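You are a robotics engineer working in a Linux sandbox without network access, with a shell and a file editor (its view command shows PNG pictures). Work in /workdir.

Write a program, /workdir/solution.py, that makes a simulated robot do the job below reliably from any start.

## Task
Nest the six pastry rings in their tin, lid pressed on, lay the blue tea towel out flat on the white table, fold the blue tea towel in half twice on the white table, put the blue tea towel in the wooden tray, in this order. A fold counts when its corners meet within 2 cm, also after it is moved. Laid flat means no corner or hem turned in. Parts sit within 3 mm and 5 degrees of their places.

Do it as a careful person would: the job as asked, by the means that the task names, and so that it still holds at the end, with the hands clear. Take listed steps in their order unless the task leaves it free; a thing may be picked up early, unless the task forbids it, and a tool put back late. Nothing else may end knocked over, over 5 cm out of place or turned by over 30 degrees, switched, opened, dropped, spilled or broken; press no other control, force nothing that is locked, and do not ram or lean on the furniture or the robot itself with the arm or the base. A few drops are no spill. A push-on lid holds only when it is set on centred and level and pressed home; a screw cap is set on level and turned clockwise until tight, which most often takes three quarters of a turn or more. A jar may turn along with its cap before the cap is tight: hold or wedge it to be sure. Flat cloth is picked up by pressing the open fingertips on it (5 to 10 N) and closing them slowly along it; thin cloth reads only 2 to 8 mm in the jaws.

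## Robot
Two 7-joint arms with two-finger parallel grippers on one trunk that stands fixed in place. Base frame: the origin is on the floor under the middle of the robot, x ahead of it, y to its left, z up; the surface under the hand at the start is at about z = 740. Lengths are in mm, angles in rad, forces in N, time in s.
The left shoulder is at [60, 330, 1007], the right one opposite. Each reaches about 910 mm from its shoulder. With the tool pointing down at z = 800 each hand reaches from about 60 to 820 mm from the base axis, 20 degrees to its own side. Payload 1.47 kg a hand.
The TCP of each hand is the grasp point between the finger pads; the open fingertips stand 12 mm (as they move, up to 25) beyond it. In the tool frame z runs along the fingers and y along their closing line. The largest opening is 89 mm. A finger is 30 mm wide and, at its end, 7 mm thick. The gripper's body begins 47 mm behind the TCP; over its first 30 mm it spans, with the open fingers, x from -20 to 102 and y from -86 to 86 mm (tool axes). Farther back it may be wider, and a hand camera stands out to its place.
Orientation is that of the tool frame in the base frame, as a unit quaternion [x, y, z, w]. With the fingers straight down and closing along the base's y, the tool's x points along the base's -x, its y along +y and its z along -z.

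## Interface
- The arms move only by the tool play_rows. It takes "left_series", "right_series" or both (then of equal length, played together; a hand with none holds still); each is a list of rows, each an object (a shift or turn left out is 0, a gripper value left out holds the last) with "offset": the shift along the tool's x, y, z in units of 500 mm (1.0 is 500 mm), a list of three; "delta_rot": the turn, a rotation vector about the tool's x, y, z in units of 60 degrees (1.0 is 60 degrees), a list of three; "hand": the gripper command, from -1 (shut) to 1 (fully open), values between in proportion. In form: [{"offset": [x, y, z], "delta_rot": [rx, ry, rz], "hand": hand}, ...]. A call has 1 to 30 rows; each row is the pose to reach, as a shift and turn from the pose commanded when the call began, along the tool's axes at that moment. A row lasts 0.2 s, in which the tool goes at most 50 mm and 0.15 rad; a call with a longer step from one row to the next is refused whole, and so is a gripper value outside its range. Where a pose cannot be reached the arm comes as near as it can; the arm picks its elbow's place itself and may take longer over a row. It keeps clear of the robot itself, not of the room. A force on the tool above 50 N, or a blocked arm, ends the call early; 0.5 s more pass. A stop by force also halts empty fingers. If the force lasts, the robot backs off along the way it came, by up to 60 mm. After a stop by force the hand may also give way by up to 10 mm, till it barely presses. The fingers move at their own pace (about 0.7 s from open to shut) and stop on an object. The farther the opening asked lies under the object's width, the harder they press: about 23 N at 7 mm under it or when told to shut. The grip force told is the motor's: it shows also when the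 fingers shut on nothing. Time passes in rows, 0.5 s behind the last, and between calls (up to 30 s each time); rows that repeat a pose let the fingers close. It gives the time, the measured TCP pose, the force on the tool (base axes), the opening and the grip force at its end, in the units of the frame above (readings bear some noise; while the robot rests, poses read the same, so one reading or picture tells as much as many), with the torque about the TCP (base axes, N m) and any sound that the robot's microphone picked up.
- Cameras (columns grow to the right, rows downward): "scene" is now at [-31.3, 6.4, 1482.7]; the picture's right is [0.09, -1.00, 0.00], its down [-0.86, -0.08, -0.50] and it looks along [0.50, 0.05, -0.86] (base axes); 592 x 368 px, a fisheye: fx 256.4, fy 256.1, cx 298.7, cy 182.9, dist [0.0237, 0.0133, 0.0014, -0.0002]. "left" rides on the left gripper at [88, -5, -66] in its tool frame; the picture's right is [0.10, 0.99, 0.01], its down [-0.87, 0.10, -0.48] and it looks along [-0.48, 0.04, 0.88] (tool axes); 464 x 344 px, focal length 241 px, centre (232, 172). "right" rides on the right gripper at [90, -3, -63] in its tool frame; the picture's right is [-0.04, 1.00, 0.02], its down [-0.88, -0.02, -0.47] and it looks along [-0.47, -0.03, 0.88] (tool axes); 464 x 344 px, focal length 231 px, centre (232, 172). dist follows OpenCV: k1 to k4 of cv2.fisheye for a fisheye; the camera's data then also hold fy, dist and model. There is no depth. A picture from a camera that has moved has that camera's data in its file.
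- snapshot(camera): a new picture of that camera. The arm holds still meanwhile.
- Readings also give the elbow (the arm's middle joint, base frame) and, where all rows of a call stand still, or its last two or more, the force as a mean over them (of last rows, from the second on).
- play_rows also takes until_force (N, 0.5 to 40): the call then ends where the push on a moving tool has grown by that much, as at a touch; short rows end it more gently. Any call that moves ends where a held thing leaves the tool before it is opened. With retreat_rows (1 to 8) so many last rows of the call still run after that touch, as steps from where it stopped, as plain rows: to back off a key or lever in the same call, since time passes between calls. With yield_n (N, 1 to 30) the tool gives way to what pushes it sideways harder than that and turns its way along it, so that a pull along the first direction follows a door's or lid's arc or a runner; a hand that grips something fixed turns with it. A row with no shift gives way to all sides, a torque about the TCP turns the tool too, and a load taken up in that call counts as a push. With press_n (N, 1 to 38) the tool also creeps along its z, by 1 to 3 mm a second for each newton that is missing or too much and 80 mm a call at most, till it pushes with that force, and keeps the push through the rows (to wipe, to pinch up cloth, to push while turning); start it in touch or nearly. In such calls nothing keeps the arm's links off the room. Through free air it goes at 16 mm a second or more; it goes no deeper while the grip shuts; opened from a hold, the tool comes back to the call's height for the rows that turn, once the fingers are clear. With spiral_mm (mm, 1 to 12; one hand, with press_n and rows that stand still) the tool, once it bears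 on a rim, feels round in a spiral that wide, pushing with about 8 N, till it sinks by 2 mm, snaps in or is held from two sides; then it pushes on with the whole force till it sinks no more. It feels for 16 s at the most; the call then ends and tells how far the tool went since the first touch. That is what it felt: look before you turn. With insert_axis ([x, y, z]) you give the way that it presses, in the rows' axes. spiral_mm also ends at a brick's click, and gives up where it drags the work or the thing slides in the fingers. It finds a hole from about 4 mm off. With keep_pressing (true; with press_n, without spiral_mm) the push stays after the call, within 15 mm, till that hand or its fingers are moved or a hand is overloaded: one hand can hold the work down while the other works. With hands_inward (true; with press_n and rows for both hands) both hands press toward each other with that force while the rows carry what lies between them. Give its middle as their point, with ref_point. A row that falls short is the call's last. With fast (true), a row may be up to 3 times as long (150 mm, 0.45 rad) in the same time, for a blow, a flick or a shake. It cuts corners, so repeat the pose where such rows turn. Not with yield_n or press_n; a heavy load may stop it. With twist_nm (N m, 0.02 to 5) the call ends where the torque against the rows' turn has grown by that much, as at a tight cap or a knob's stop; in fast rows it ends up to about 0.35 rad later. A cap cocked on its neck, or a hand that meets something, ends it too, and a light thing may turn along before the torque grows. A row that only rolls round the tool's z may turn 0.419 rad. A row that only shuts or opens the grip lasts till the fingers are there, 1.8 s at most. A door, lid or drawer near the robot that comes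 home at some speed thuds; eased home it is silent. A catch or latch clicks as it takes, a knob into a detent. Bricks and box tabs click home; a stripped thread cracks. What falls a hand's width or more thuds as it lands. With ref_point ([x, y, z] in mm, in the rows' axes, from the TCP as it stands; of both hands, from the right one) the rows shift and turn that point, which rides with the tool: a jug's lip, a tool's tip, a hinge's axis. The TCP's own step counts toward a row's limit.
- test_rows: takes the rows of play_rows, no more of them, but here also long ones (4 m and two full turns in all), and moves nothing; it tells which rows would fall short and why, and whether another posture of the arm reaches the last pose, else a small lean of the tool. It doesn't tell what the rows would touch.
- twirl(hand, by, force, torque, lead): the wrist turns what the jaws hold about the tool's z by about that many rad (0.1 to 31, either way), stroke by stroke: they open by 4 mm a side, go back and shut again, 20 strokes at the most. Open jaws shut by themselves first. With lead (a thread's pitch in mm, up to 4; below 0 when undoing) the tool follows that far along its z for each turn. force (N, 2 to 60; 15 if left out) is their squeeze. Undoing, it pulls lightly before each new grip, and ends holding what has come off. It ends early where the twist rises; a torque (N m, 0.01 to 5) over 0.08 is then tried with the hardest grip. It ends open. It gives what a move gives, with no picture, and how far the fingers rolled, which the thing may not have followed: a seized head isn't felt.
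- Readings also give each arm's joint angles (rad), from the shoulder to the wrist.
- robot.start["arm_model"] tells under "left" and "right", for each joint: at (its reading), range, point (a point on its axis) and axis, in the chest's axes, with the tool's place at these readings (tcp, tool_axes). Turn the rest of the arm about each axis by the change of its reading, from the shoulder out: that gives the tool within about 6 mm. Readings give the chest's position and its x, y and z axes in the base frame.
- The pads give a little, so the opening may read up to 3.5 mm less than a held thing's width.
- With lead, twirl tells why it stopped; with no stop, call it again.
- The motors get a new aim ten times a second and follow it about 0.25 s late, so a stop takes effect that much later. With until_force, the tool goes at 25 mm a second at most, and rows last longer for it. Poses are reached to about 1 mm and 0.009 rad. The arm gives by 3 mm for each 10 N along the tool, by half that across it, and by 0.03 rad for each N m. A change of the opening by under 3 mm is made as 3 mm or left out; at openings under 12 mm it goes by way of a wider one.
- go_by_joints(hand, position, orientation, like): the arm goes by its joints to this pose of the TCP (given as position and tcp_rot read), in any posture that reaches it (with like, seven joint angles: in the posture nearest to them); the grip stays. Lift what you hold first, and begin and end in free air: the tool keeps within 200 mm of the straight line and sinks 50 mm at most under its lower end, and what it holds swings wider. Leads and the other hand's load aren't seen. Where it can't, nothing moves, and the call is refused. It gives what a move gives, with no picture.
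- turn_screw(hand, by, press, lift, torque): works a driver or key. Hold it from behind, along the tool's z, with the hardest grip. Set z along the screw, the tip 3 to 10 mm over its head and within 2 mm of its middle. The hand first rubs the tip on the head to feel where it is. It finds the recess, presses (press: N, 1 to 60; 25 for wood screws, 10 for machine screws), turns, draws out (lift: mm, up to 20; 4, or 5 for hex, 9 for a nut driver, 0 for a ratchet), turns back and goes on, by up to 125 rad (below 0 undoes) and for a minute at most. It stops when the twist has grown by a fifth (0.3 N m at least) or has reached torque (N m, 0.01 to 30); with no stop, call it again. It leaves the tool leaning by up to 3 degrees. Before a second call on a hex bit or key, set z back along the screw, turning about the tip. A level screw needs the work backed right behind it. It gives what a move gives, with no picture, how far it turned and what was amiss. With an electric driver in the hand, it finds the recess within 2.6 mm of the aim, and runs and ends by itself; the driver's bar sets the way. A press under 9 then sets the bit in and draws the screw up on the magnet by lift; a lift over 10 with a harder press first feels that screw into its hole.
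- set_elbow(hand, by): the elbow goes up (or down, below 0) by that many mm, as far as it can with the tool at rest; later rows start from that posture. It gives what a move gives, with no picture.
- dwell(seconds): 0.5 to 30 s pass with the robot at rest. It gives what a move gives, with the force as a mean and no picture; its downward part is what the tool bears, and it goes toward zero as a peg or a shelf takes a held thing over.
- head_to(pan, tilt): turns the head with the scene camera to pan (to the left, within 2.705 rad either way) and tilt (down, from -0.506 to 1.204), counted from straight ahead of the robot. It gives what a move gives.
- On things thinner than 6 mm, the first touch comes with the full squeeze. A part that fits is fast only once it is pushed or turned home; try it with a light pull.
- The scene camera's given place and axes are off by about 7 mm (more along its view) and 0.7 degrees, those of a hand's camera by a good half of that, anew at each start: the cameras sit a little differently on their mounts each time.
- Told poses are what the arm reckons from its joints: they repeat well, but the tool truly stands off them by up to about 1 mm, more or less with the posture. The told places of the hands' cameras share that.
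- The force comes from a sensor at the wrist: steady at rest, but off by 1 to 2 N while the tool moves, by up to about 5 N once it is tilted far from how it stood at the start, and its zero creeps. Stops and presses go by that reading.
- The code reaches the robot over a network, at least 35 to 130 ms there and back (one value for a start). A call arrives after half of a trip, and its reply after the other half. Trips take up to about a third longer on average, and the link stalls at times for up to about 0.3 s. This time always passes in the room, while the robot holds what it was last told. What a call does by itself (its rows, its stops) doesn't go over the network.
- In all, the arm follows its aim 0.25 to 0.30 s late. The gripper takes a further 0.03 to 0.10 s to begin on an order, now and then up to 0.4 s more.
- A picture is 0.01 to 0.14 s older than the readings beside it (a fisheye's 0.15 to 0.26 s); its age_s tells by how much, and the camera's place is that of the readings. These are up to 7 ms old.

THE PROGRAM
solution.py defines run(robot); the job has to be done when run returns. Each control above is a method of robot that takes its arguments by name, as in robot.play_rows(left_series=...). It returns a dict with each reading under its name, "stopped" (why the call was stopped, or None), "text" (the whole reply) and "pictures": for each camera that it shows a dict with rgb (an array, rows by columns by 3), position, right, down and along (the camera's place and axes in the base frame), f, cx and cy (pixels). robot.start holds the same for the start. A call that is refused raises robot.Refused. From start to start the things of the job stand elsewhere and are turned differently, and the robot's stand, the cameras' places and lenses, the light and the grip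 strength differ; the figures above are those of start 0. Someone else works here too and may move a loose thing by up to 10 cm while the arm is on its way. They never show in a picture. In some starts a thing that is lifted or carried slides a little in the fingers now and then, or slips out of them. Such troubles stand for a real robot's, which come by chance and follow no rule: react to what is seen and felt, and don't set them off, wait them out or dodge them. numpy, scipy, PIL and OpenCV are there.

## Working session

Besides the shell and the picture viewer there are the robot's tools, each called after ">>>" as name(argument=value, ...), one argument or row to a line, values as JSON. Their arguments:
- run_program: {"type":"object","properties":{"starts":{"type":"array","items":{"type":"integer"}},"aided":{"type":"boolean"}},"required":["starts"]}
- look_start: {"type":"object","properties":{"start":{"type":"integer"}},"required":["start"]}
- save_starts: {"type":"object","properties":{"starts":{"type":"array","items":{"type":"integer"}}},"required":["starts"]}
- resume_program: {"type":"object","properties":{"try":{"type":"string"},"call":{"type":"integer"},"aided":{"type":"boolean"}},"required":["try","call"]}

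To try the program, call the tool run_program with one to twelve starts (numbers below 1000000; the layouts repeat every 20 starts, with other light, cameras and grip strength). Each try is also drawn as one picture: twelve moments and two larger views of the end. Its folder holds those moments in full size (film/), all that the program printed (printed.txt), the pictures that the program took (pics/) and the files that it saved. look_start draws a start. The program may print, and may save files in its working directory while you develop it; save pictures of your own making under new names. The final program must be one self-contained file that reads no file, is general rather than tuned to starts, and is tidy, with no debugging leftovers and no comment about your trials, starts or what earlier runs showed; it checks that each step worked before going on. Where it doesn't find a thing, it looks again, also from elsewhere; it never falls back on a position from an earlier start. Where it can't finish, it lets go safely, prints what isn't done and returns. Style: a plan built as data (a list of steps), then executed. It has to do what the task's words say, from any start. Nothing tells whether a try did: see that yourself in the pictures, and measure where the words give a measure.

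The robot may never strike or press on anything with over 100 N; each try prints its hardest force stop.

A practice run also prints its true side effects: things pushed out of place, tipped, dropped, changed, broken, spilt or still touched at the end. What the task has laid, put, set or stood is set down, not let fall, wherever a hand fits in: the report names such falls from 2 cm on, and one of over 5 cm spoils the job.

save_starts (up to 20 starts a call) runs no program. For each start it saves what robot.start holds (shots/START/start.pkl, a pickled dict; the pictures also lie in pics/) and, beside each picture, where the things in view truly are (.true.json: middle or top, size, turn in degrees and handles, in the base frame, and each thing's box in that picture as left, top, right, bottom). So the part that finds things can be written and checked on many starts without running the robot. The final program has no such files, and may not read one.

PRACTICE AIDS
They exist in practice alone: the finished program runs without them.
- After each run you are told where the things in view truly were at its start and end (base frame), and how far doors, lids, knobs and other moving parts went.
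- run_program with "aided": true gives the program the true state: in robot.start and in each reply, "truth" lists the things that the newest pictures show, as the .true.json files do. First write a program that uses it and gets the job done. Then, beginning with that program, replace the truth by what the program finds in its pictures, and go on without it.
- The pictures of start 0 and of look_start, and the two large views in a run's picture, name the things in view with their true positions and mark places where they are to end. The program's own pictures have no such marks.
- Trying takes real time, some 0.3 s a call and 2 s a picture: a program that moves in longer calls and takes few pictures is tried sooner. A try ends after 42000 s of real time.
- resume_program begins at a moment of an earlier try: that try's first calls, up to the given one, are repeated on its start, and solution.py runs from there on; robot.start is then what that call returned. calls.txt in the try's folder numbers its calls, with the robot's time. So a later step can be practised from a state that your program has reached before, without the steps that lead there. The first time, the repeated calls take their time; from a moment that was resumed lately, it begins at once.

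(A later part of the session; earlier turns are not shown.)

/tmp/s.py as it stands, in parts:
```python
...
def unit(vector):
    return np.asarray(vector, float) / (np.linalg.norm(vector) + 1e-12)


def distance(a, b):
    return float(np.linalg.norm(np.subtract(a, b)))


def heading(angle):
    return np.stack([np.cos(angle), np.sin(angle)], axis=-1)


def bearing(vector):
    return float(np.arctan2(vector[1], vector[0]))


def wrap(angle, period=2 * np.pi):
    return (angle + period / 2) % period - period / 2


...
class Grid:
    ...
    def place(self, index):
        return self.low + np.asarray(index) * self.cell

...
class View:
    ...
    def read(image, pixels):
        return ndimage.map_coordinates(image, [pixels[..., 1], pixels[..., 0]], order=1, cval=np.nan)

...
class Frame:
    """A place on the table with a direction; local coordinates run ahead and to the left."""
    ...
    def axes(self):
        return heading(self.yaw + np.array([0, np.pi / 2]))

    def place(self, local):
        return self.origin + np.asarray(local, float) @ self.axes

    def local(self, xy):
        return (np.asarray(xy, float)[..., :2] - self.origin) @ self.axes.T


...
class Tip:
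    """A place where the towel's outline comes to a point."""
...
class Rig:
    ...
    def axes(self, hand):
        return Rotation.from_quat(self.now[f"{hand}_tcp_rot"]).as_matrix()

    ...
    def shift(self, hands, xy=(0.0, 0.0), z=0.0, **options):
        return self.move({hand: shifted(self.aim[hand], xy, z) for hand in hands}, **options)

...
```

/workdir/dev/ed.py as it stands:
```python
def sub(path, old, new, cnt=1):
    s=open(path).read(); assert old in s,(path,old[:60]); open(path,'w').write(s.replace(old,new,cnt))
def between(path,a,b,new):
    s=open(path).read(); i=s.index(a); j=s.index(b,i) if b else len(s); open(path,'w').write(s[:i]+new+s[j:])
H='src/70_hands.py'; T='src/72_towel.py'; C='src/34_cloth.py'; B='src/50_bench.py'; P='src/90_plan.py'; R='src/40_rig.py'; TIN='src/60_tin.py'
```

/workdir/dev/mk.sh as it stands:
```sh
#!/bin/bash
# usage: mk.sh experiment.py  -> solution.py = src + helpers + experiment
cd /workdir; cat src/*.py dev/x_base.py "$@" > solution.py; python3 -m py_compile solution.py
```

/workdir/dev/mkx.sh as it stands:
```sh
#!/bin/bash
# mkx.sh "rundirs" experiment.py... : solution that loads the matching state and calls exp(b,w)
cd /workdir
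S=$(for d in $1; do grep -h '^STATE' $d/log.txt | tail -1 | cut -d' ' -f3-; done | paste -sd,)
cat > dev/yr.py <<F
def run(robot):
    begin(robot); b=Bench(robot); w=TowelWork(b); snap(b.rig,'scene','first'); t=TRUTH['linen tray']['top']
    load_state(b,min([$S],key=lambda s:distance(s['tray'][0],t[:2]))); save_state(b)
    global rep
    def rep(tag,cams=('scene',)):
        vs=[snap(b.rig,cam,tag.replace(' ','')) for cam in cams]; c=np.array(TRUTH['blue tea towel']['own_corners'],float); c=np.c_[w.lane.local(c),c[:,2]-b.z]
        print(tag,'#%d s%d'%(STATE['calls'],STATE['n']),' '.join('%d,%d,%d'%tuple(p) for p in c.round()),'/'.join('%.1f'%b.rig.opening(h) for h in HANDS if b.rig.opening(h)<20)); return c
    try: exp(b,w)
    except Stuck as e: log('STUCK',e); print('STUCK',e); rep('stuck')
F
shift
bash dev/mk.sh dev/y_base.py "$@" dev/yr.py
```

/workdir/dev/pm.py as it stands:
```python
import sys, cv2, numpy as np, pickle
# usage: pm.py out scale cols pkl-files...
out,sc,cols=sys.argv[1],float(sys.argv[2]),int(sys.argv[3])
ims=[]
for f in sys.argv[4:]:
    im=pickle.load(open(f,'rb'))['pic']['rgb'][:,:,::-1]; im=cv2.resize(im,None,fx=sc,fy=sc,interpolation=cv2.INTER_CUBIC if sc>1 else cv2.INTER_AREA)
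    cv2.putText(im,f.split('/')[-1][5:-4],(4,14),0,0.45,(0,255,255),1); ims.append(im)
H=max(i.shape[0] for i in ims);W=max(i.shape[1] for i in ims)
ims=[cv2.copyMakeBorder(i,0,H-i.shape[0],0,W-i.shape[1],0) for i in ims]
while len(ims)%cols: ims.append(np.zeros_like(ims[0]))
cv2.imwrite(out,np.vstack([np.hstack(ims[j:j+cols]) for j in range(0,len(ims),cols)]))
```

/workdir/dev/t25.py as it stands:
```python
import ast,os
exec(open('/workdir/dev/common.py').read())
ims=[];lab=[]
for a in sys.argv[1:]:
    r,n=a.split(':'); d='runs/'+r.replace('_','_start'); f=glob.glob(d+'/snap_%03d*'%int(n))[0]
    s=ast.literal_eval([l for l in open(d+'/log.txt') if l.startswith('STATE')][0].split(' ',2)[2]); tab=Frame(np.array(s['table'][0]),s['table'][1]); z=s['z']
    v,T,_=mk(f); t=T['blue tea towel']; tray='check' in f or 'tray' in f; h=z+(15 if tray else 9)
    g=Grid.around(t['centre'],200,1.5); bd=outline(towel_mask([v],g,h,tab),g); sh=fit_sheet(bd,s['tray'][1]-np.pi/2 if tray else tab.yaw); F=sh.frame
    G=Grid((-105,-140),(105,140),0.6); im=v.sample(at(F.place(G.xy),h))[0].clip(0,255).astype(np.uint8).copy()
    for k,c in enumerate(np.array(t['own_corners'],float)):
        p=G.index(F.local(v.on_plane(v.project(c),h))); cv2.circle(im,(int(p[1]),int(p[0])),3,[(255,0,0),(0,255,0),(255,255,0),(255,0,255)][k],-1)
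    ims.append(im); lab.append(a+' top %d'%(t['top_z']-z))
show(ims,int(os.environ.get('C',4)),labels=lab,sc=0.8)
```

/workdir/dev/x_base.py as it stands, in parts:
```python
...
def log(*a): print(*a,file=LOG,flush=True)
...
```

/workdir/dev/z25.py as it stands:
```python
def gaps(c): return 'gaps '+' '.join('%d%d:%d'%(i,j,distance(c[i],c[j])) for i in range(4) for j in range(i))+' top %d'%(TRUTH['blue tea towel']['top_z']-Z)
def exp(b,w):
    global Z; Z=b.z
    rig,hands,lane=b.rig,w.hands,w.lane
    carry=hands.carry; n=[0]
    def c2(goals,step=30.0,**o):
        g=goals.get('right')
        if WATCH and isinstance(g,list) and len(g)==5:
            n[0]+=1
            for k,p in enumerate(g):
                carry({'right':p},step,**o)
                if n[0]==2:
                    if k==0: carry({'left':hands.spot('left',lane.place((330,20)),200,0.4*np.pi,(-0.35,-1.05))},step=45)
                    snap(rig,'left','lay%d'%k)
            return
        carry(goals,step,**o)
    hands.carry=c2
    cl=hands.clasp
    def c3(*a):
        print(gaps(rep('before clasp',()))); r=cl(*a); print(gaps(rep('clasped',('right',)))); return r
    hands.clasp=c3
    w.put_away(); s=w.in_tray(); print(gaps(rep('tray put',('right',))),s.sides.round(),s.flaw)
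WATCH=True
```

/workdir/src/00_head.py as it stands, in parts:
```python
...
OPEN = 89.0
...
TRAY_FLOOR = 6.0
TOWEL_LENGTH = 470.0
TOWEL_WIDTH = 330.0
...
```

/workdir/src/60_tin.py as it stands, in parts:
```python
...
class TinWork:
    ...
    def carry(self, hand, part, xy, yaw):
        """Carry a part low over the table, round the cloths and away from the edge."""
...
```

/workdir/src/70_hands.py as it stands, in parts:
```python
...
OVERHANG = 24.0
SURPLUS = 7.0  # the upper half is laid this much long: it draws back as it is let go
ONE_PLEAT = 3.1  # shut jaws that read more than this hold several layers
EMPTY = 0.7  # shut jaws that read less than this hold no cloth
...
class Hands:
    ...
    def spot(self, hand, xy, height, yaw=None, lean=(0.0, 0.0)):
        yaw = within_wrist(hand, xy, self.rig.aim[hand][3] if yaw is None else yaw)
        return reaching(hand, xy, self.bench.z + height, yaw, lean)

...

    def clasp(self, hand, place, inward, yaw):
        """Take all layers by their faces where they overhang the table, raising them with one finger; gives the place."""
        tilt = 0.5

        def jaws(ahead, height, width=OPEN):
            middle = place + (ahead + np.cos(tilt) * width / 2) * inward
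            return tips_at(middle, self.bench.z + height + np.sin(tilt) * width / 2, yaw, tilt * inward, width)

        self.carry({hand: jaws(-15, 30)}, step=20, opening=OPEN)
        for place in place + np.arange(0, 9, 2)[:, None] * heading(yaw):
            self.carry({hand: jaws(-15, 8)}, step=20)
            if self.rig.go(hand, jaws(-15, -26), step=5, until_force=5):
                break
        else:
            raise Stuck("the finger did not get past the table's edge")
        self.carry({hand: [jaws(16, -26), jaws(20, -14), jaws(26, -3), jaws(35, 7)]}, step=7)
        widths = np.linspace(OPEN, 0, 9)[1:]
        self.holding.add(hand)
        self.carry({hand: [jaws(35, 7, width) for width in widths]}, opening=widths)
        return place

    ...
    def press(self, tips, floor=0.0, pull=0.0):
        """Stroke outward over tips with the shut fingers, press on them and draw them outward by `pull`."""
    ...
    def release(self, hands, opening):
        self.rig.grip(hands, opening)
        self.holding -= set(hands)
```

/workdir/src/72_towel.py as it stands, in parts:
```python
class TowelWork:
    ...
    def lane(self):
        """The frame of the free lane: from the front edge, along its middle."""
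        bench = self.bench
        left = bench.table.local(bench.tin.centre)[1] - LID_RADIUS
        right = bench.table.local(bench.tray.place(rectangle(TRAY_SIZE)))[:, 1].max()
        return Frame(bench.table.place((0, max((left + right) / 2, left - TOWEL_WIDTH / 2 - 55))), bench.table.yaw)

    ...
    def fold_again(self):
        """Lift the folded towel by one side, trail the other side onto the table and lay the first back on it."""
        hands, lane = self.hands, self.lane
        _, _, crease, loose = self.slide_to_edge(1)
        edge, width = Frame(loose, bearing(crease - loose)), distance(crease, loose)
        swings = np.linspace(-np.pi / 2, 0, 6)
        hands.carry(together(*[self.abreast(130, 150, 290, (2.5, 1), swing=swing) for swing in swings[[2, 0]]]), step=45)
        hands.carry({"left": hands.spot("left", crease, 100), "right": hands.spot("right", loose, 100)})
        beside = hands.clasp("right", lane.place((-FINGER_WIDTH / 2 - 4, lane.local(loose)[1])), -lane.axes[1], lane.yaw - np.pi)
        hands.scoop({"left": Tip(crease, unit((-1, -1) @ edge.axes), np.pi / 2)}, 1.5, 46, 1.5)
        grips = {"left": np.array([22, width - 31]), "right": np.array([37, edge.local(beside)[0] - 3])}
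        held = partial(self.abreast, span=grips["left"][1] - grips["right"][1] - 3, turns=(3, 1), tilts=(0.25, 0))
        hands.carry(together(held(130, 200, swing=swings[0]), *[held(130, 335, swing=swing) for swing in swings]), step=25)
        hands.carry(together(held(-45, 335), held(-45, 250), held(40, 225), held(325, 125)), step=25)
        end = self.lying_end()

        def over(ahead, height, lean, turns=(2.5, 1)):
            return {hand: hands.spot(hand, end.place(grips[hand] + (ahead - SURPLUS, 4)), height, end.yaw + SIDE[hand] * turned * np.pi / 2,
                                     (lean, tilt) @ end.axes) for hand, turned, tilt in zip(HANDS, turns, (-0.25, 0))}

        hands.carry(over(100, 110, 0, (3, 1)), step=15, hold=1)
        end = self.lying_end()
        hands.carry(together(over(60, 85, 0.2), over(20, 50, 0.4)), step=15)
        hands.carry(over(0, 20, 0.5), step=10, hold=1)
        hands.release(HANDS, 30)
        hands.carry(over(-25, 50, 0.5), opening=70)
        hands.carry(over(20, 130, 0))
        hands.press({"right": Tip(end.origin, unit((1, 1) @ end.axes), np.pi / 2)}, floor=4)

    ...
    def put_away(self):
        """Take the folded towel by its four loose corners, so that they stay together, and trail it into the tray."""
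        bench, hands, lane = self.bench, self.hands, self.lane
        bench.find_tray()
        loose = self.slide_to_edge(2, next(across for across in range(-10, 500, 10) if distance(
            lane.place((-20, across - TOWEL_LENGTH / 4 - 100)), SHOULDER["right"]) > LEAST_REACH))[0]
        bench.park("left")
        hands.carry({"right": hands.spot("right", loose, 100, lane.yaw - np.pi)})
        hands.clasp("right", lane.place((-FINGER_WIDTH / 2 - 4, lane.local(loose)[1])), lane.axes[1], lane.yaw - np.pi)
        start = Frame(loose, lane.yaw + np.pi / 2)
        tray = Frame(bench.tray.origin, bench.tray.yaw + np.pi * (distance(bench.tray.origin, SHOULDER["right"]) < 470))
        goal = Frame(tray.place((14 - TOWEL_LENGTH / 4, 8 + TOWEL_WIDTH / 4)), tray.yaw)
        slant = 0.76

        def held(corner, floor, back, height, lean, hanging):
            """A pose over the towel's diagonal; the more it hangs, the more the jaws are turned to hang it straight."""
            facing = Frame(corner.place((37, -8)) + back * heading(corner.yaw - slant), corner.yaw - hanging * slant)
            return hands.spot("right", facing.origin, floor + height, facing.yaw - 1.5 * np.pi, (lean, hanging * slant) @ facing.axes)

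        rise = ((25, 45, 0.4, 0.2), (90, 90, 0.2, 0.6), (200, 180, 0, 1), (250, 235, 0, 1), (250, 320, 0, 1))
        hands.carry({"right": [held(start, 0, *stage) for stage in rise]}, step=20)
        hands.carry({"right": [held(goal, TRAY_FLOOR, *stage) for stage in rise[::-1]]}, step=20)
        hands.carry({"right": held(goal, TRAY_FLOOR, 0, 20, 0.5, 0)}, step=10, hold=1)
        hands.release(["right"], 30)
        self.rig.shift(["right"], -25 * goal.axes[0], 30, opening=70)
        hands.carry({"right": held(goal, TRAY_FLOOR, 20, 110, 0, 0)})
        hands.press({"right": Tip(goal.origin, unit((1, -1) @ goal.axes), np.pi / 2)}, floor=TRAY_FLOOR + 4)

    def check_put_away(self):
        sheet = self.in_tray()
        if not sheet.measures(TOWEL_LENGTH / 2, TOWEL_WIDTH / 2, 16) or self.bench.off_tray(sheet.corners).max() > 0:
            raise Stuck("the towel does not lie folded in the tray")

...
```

View /workdir/view/a.png

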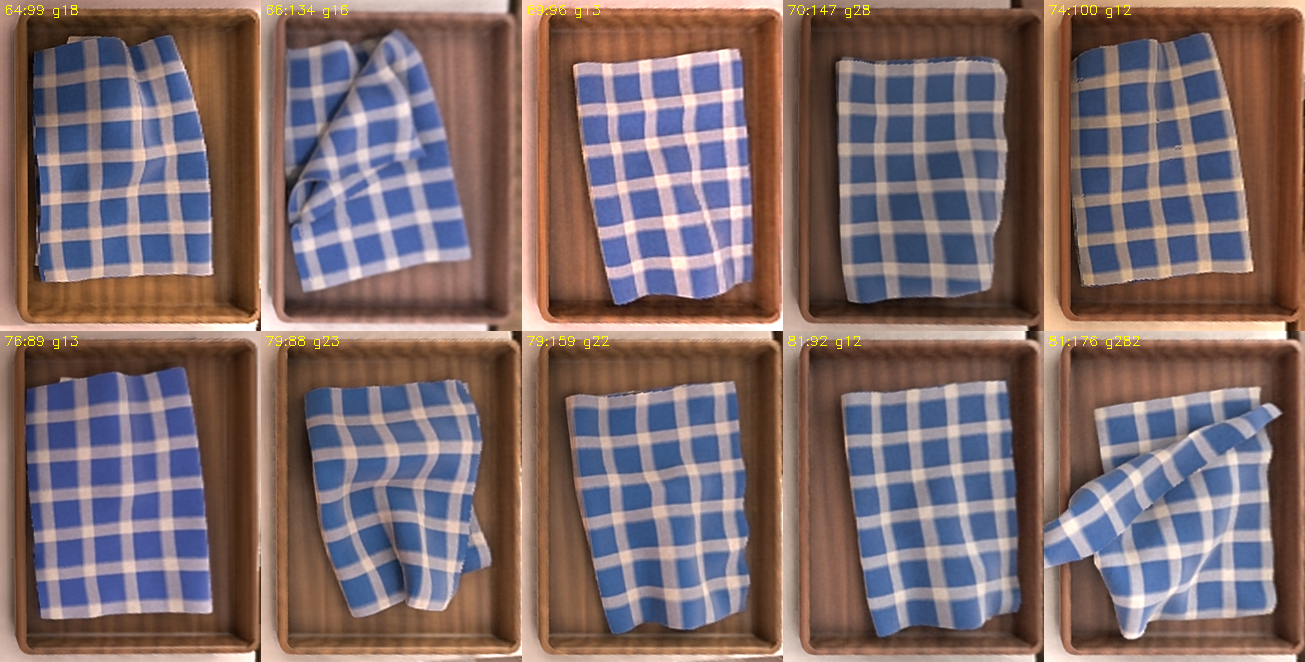

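```bash
cd /workdir && cat > dev/t37.py <<'E'
import re,ast,os
exec(open('/workdir/dev/common.py').read())
A=[]
for d in sys.argv[1:]:
    L=open(d+'/log.txt').read().split('\n'); S=[l for l in L if l.startswith('STATE')]
    if not S: continue
    s=ast.literal_eval(S[0].split(' ',2)[2]); tab=Frame(np.array(s['table'][0]),s['table'][1]); order=None
    f=lambda v:'(%d,%d|%d)'%tuple(np.round(v))
    for i,l in enumerate(L):
        m=re.search(r'TOWEL (\[\[.*\]\])',l)
        if m: c=np.array(ast.literal_eval(m.group(1)),float); c=np.c_[tab.local(c),c[:,2]-s['z']]
        if ' snap ' in l: sn=int(l.split()[2])
        if l.startswith('  #'): cn=l.split()[0]
        if l.startswith('< sheet (., 0)'):
            k=np.argsort(c[:,0]); near=k[:2][np.argsort(c[k[:2],1])]; far=k[2:][np.argsort(c[k[2:],1])]; order=[far[0],near[0],near[1],far[1]]  # bottom..top after two folds
            flat='skew %d z%s'%(distance(c[near[0],:2],c[far[1],:2])-distance(c[near[1],:2],c[far[0],:2]),c[order,2].astype(int).tolist())
        if l.startswith('< clasp'): cl=l.split(', ')[-1][:3]
        if l.startswith('< scoop'): sc=l.split('(')[-1][:3]
        if l.startswith('< fold (.)') or l.startswith('< slide_to_edge (., 1') or l.startswith('< slide_to_edge (.)'):
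            q=c[order]; o='R%s L%s'%(f(q[1]-q[0]),f(q[2]-q[3]))
            if 'fold' in l: first=o
            else: slid=o+cn
        if l.startswith('< fold_again'):
            q=c[order]-np.r_[c[order[0],:2],0]; print(d[5:8]+'_'+d[14:]+':%d'%(sn+2),cn,flat,'| f1',first,'| slid',slid,'| grips',cl,sc,'| f2',*[f(p) for p in q],'gap',int(cdist(q,q).max())); A.append(d[5:8]+'_'+d[14:]+':%d'%(sn+2))
open('/tmp/f2.txt','w').write(' '.join(A))
E
python3 dev/t37.py runs/075_start* runs/083_start*; C=5 python3 dev/t25.py $(cat /tmp/f2.txt)
```

```text
075_48:78 #282 skew -4 z[1, 1, 1, 1] | f1 R(-1,6|1) L(0,3|1) | slid R(-1,6|0) L(0,5|3)#259 | grips 2.9 2.4 | f2 (0,0|1) (10,-7|1) (2,-8|9) (3,-10|8) gap 12
075_52:87 #325 skew 7 z[0, 3, 0, 0] | f1 R(1,-7|3) L(-3,-5|1) | slid R(-1,-8|3) L(-3,-5|0)#302 | grips 2.9 2.5 | f2 (0,0|1) (2,-5|0) (5,-11|8) (6,-12|6) gap 13
075_55:120 #423 skew 4 z[0, 0, 1, 6] | f1 R(1,-6|0) L(-2,-6|2) | slid R(3,-9|2) L(-12,-6|10)#400 | grips 3.2 8.1 | f2 (0,0|1) (2,-4|0) (3,-1|6) (-1,-3|4) gap 6
075_61:105 #381 skew 5 z[13, 3, 12, 7] | f1 R(2,2|15) L(4,-4|14) | slid R(-9,0|16) L(-10,-4|15)#357 | grips 2.9 6.4 | f2 (0,0|5) (9,-12|1) (15,-4|19) (5,-13|3) gap 21
083_64:92 #351 skew -5 z[8, 1, 1, 1] | f1 R(0,10|1) L(2,7|0) | slid R(-3,11|3) L(1,7|2)#324 | grips 2.3 2.3 | f2 (0,0|3) (15,-5|2) (3,-9|9) (3,-10|7) gap 15
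083_66:127 #456 skew -10 z[8, 6, 1, 15] | f1 R(0,4|9) L(-1,6|7) | slid R(-11,3|16) L(-13,6|10)#429 | grips 2.7 2.7 | f2 (0,0|4) (11,-7|3) (-10,-2|7) (-7,-4|3) gap 21
083_69:87 #317 skew -8 z[3, 3, 3, 13] | f1 R(0,0|3) L(-1,2|8) | slid R(-3,2|6) L(-7,4|16)#290 | grips 2.8 2.4 | f2 (0,0|1) (9,-5|1) (-6,-7|9) (-7,-7|1) gap 17
083_70:86 #323 skew 2 z[0, 6, 0, 0] | f1 R(2,-2|6) L(-2,-6|1) | slid R(-2,-3|3) L(-2,-7|0)#296 | grips 2.4 2.4 | f2 (0,0|1) (5,-6|1) (-2,-10|4) (-2,-15|2) gap 15
083_70:138 #526 skew 28 z[0, 0, 0, 5] | f1 R(-16,-17|-6) L(1,-5|2) | slid R(-9,-17|-13) L(-2,-5|1)#499 | grips 2.9 2.4 | f2 (0,0|3) (-6,-20|3) (-28,-8|4) (-25,-18|1) gap 30
083_74:93 #376 skew -3 z[0, 0, 0, 13] | f1 R(0,-1|2) L(1,-2|2) | slid R(-1,-1|2) L(-2,-2|3)#347 | grips 3.2 2.7 | f2 (0,0|1) (6,-7|2) (-8,-5|2) (-5,-13|1) gap 14
083_76:82 #301 skew -2 z[0, 0, 0, 0] | f1 R(-1,6|0) L(1,4|0) | slid R(-2,7|0) L(1,4|2)#274 | grips 2.9 2.5 | f2 (0,0|1) (13,-8|3) (-3,-8|6) (-1,-9|5) gap 16
083_79:81 #289 skew 7 z[0, 8, 0, 0] | f1 R(2,-4|8) L(1,-9|1) | slid R(-1,-6|4) L(1,-10|1)#262 | grips 2.6 3.2 | f2 (0,0|2) (3,-8|1) (1,-11|9) (-4,-13|8) gap 14
083_79:152 #548 skew -14 z[0, 15, 3, 7] | f1 R(2,10|11) L(0,5|14) | slid R(-2,11|19) L(-12,8|9)#521 | grips 2.9 2.6 | f2 (0,0|1) (13,-13|1) (-8,-10|10) (8,-4|1) gap 23
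083_81:83 #299 skew -7 z[0, 4, 0, 0] | f1 R(2,6|3) L(0,4|0) | slid R(1,6|7) L(0,4|0)#271 | grips 2.9 2.4 | f2 (0,0|1) (10,-8|1) (-6,-6|7) (-5,-7|6) gap 16
083_81:167 #597 skew -3 z[10, 0, 0, 0] | f1 R(-2,7|1) L(-1,4|2) | slid R(-1,9|2) L(-2,4|1)#568 | grips 2.4 2.9 | f2 (0,0|2) (11,-5|4) (-15,3|6) (-14,0|6) gap 27
```

View /workdir/view/a.png

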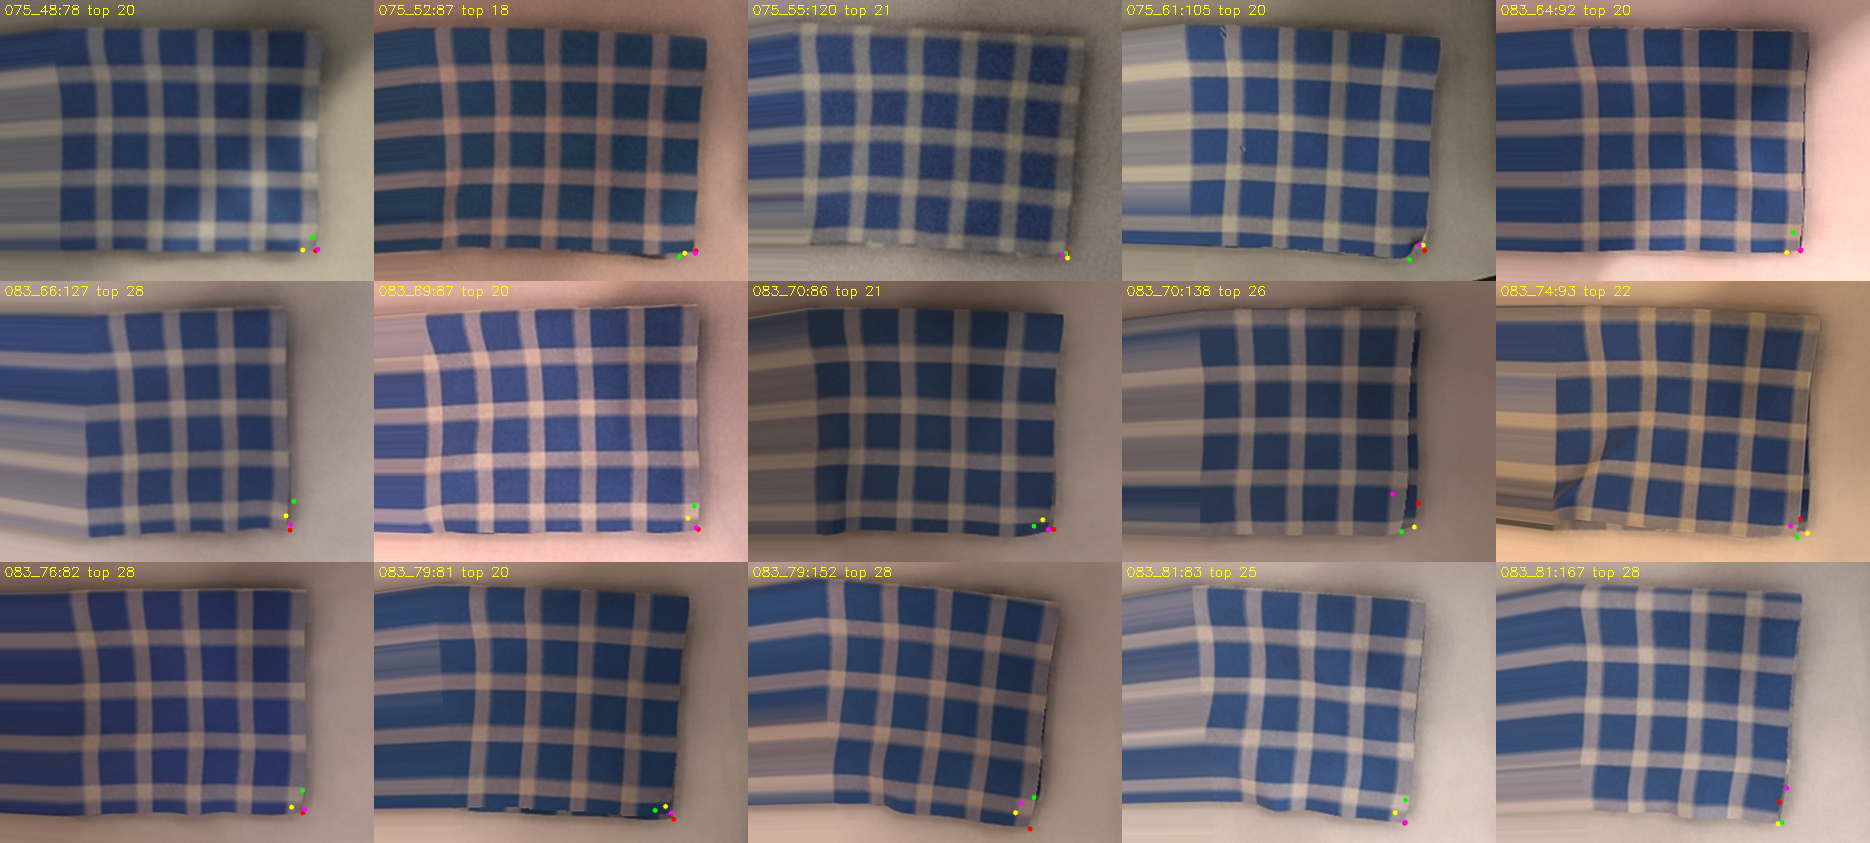

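```bash
cd /workdir && python3 - <<'E'
exec(open('dev/ed.py').read())
sub(H,'SURPLUS = 7.0  # the upper half is laid this much long: it draws back as it is let go\n','')
sub(T,'(ahead - SURPLUS, 4)','(ahead + 1, 7)')
between(T,'        goal = Frame(tray.place((14','    def check_put_away','''        goal = Frame(tray.place((10 - TOWEL_LENGTH / 4, -8 - TOWEL_WIDTH / 4)), tray.yaw)

        def held(corner, face, back, height, lean, hanging):
            """A pose over the towel's diagonal; the more it hangs, the more the jaws are turned to hang it straight."""
            slant = 0.76 * face
            facing = Frame(corner.place((37, -8 * face)) + back * heading(corner.yaw - slant), corner.yaw - hanging * slant)
            yaw = wrap(facing.yaw - face * np.pi / 2) - np.pi
            return hands.spot("right", facing.origin, TRAY_FLOOR + height, yaw, (lean, hanging * slant) @ facing.axes)

        rise = ((25, 45, 0.4, 0.2), (90, 90, 0.2, 0.6), (200, 180, 0, 1), (250, 235, 0, 1), (250, 320, 0, 1))
        hands.carry({"right": [held(start, 1, *stage) for stage in rise]}, step=20)
        hands.carry({"right": [held(goal, -1, *stage) for stage in rise[::-1]]}, step=20)
        hands.carry({"right": held(goal, -1, 0, 20, 0.5, 0)}, step=10, hold=1)
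        hands.release(["right"], 30)
        self.rig.shift(["right"], -25 * goal.axes[0], 30, opening=70)
        hands.carry({"right": held(goal, -1, 20, 110, 0, 0)})
        hands.press({"right": Tip(goal.origin, unit((1, 1) @ goal.axes), np.pi / 2)}, floor=TRAY_FLOOR + 4)

''')
E
bash dev/mkx.sh runs/051_start8 dev/z25.py
```

```text
(no output)
```

>>> resume_program(
  try="058_start8",
  call=337,
  aided=true,
)

```text
start 8: the program ran to its end; ended at 740 s after 57 calls; force stops 0; side effects: none; picture: runs/084_start8/film.png
truly, at the start (base frame, mm): smallest pastry ring middle [474.0, 29.0, 749.0], turned -151.0 degrees; very small pastry ring middle [306.0, 112.0, 749.0], turned 53.0 degrees; small pastry ring middle [300.0, -129.0, 749.0], turned 176.0 degrees; medium pastry ring middle [362.0, 27.0, 749.0], turned 71.0 degrees; large pastry ring middle [490.0, -241.0, 749.0], turned -107.0 degrees; largest pastry ring middle [308.0, -233.0, 749.0], turned 128.0 degrees; tin lid middle [352.0, 178.0, 748.0], turned 179.0 degrees; blue tea towel middle [499.0, -67.0, 759.0], its own corners [[614.0, 8.0, 740.0], [578.0, -75.0, 742.0], [382.0, -146.0, 735.0], [582.0, -14.0, 783.0]], 16% lying open; white table top [566.0, 264.0, 734.0], turned -90.0 degrees; linen tray top [441.0, -435.0, 740.0], turned -87.0 degrees; ring tin middle [479.0, 169.0, 753.0], turned -139.0 degrees; green t-shirt middle [456.0, 444.0, 763.0], its own corners (two of the hem, then the upper outer ends) [[508.0, 386.0, 736.0], [419.0, 423.0, 736.0], [519.0, 503.0, 736.0], [503.0, 461.0, 771.0]], the middle of its top edge [492.0, 469.0, 764.0], 22% lying open; wooden tray middle [441.0, -435.0, 749.0], turned -87.0 degrees
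truly, at the end (base frame, mm): tin lid middle [481.0, 170.0, 779.0], turned 179.0 degrees; blue tea towel middle [452.0, -420.0, 750.0], its own corners [[567.0, -335.0, 741.0], [544.0, -337.0, 751.0], [545.0, -324.0, 748.0], [560.0, -337.0, 743.0]], 24% lying open; white table top [566.0, 264.0, 734.0], turned -90.0 degrees; linen tray top [441.0, -435.0, 740.0], turned -87.0 degrees; wooden tray middle [441.0, -435.0, 749.0], turned -87.0 degrees; ring tin middle [481.0, 170.0, 753.0], turned -139.0 degrees
before clasp #22 s9 -26,26,8 -21,26,-3 -28,31,-12 -21,25,7 
gaps 10:12 20:20 21:12 30:5 31:10 32:20 top 23
clasped #28 s10 -9,41,51 -12,43,37 -25,48,38 -6,42,47 6.5
gaps 10:14 20:21 21:13 30:5 31:11 32:21 top 51
tray put #57 s17 342,-250,6 319,-252,16 320,-239,13 335,-252,8 
gaps 10:25 20:25 21:13 30:7 31:17 32:20 top 50 [240. 182. 234. 145.] 14.036878629435023
```

```bash
cd /workdir && python3 dev/pm.py view/a.png 0.9 3 $(ls runs/084_start8/*lay*.pkl runs/084_start8/*trayput.pkl)
```

```text
(no output)
```

View /workdir/view/a.png

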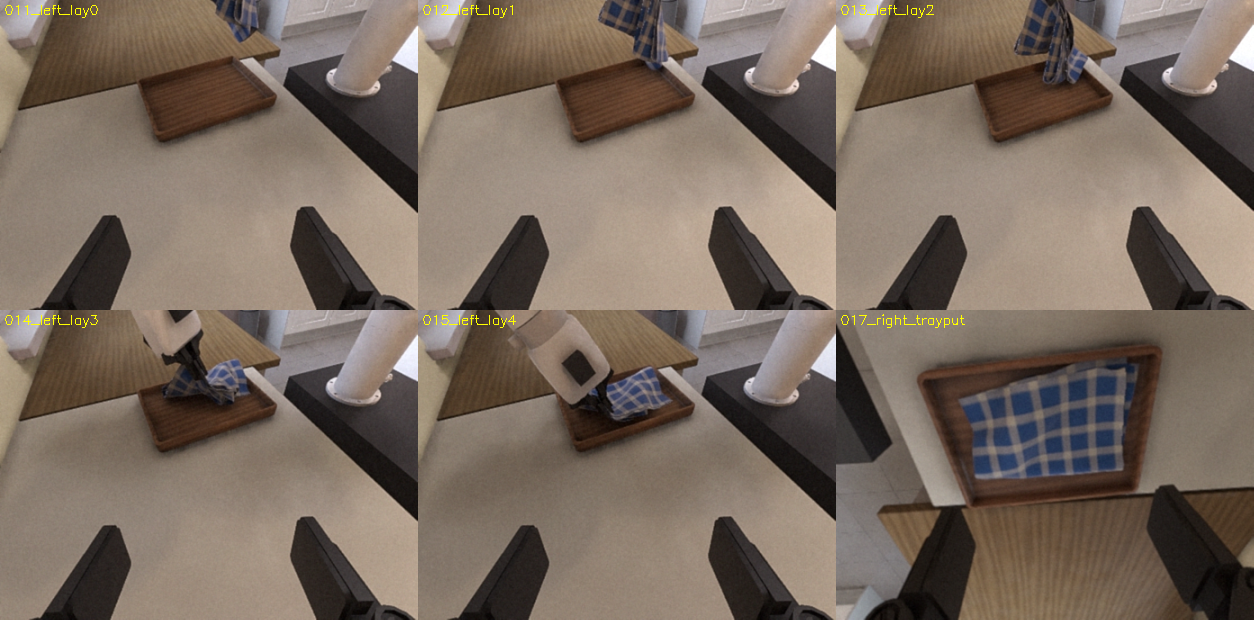

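```bash
cd /workdir && python3 - <<'E'
exec(open('dev/ed.py').read())
sub(H,'def clasp(self, hand, place, inward, yaw):','def clasp(self, hand, place, inward, yaw, along=0.0):')
sub(H,'''        widths = np.linspace(OPEN, 0, 9)[1:]
''','''        place = place - along * heading(yaw)
        self.carry({hand: jaws(35, 7)}, step=7)
        widths = np.linspace(OPEN, 0, 9)[1:]
''')
sub(T,'lane.axes[1], lane.yaw - np.pi)\n        start','lane.axes[1], lane.yaw - np.pi, 60)\n        start')
between(T,'        goal = Frame(tray.place((10','    def check_put_away','''        goal = Frame(tray.place((10 - TOWEL_LENGTH / 4, TOWEL_WIDTH / 4)), tray.yaw)
        grip = np.array([37, -68])
        slant = bearing((TOWEL_LENGTH / 4, -TOWEL_WIDTH / 4) - grip)

        def held(corner, back, height, lean, hanging):
            """A pose over the line from the grip through the towel's middle, along which the towel hangs."""
            facing = Frame(corner.place(grip) + back * heading(corner.yaw + slant), corner.yaw + hanging * slant)
            return hands.spot("right", facing.origin, TRAY_FLOOR + height, facing.yaw - 1.5 * np.pi, (lean, -hanging * slant) @ facing.axes)

        rise = ((25, 45, 0.4, 0.2), (85, 90, 0.2, 0.6), (170, 160, 0, 1), (205, 200, 0, 1), (205, 280, 0, 1))
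        hands.carry({"right": [held(start, *stage) for stage in rise]}, step=20)
        hands.carry({"right": [held(goal, *stage) for stage in rise[::-1]]}, step=20)
        hands.carry({"right": held(goal, 0, 20, 0.5, 0)}, step=10, hold=1)
        hands.release(["right"], 30)
        self.rig.shift(["right"], -25 * goal.axes[0], 30, opening=70)
        hands.carry({"right": held(goal, 20, 110, 0, 0)})
        hands.press({"right": Tip(goal.origin, unit((1, -1) @ goal.axes), np.pi / 2)}, floor=TRAY_FLOOR + 4)

''')
E
sed -i "s/rep('clasped',('right',))/rep('clasped',('right','scene'))/" dev/z25.py; bash dev/mkx.sh runs/051_start8 dev/z25.py
```

```text
(no output)
```

>>> resume_program(
  try="058_start8",
  call=337,
  aided=true,
)

```text
start 8: the program ran to its end; ended at 733 s after 57 calls; force stops 0; side effects: none; picture: runs/085_start8/film.png
truly, at the start (base frame, mm): smallest pastry ring middle [474.0, 29.0, 749.0], turned -151.0 degrees; very small pastry ring middle [306.0, 112.0, 749.0], turned 53.0 degrees; small pastry ring middle [300.0, -129.0, 749.0], turned 176.0 degrees; medium pastry ring middle [362.0, 27.0, 749.0], turned 71.0 degrees; large pastry ring middle [490.0, -241.0, 749.0], turned -107.0 degrees; largest pastry ring middle [308.0, -233.0, 749.0], turned 128.0 degrees; tin lid middle [352.0, 178.0, 748.0], turned 179.0 degrees; blue tea towel middle [499.0, -67.0, 759.0], its own corners [[614.0, 8.0, 740.0], [578.0, -75.0, 742.0], [382.0, -146.0, 735.0], [582.0, -14.0, 783.0]], 16% lying open; white table top [566.0, 264.0, 734.0], turned -90.0 degrees; linen tray top [441.0, -435.0, 740.0], turned -87.0 degrees; ring tin middle [479.0, 169.0, 753.0], turned -139.0 degrees; green t-shirt middle [456.0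, 444.0, 763.0], its own corners (two of the hem, then the upper outer ends) [[508.0, 386.0, 736.0], [419.0, 423.0, 736.0], [519.0, 503.0, 736.0], [503.0, 461.0, 771.0]], the middle of its top edge [492.0, 469.0, 764.0], 22% lying open; wooden tray middle [441.0, -435.0, 749.0], turned -87.0 degrees
truly, at the end (base frame, mm): tin lid middle [481.0, 170.0, 779.0], turned 179.0 degrees; blue tea towel middle [443.0, -423.0, 746.0], its own corners [[576.0, -442.0, 754.0], [573.0, -445.0, 746.0], [575.0, -457.0, 741.0], [576.0, -440.0, 753.0]], 26% lying open; white table top [566.0, 264.0, 734.0], turned -90.0 degrees; linen tray top [441.0, -435.0, 740.0], turned -87.0 degrees; wooden tray middle [441.0, -435.0, 749.0], turned -87.0 degrees; ring tin middle [481.0, 170.0, 753.0], turned -139.0 degrees
before clasp #22 s9 -26,25,8 -21,26,-3 -28,30,-12 -21,25,7 
gaps 10:12 20:20 21:12 30:5 31:10 32:20 top 23
clasped #30 s11 43,35,60 41,42,40 27,38,48 44,36,55 5.3
gaps 10:21 20:20 21:16 30:5 31:16 32:18 top 60
tray put #57 s18 350,-357,19 347,-360,11 349,-372,6 350,-355,18 
gaps 10:9 20:19 21:13 30:2 31:9 32:20 top 53 [236. 167. 230. 169.] 16.680278225416767
```

```bash
cd /workdir && D=runs/085_start8; python3 dev/pm.py view/a.png 0.8 4 $(ls $D/*right_clasped.pkl $D/*lay*.pkl $D/*trayput.pkl)
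```

```text
(no output)
```

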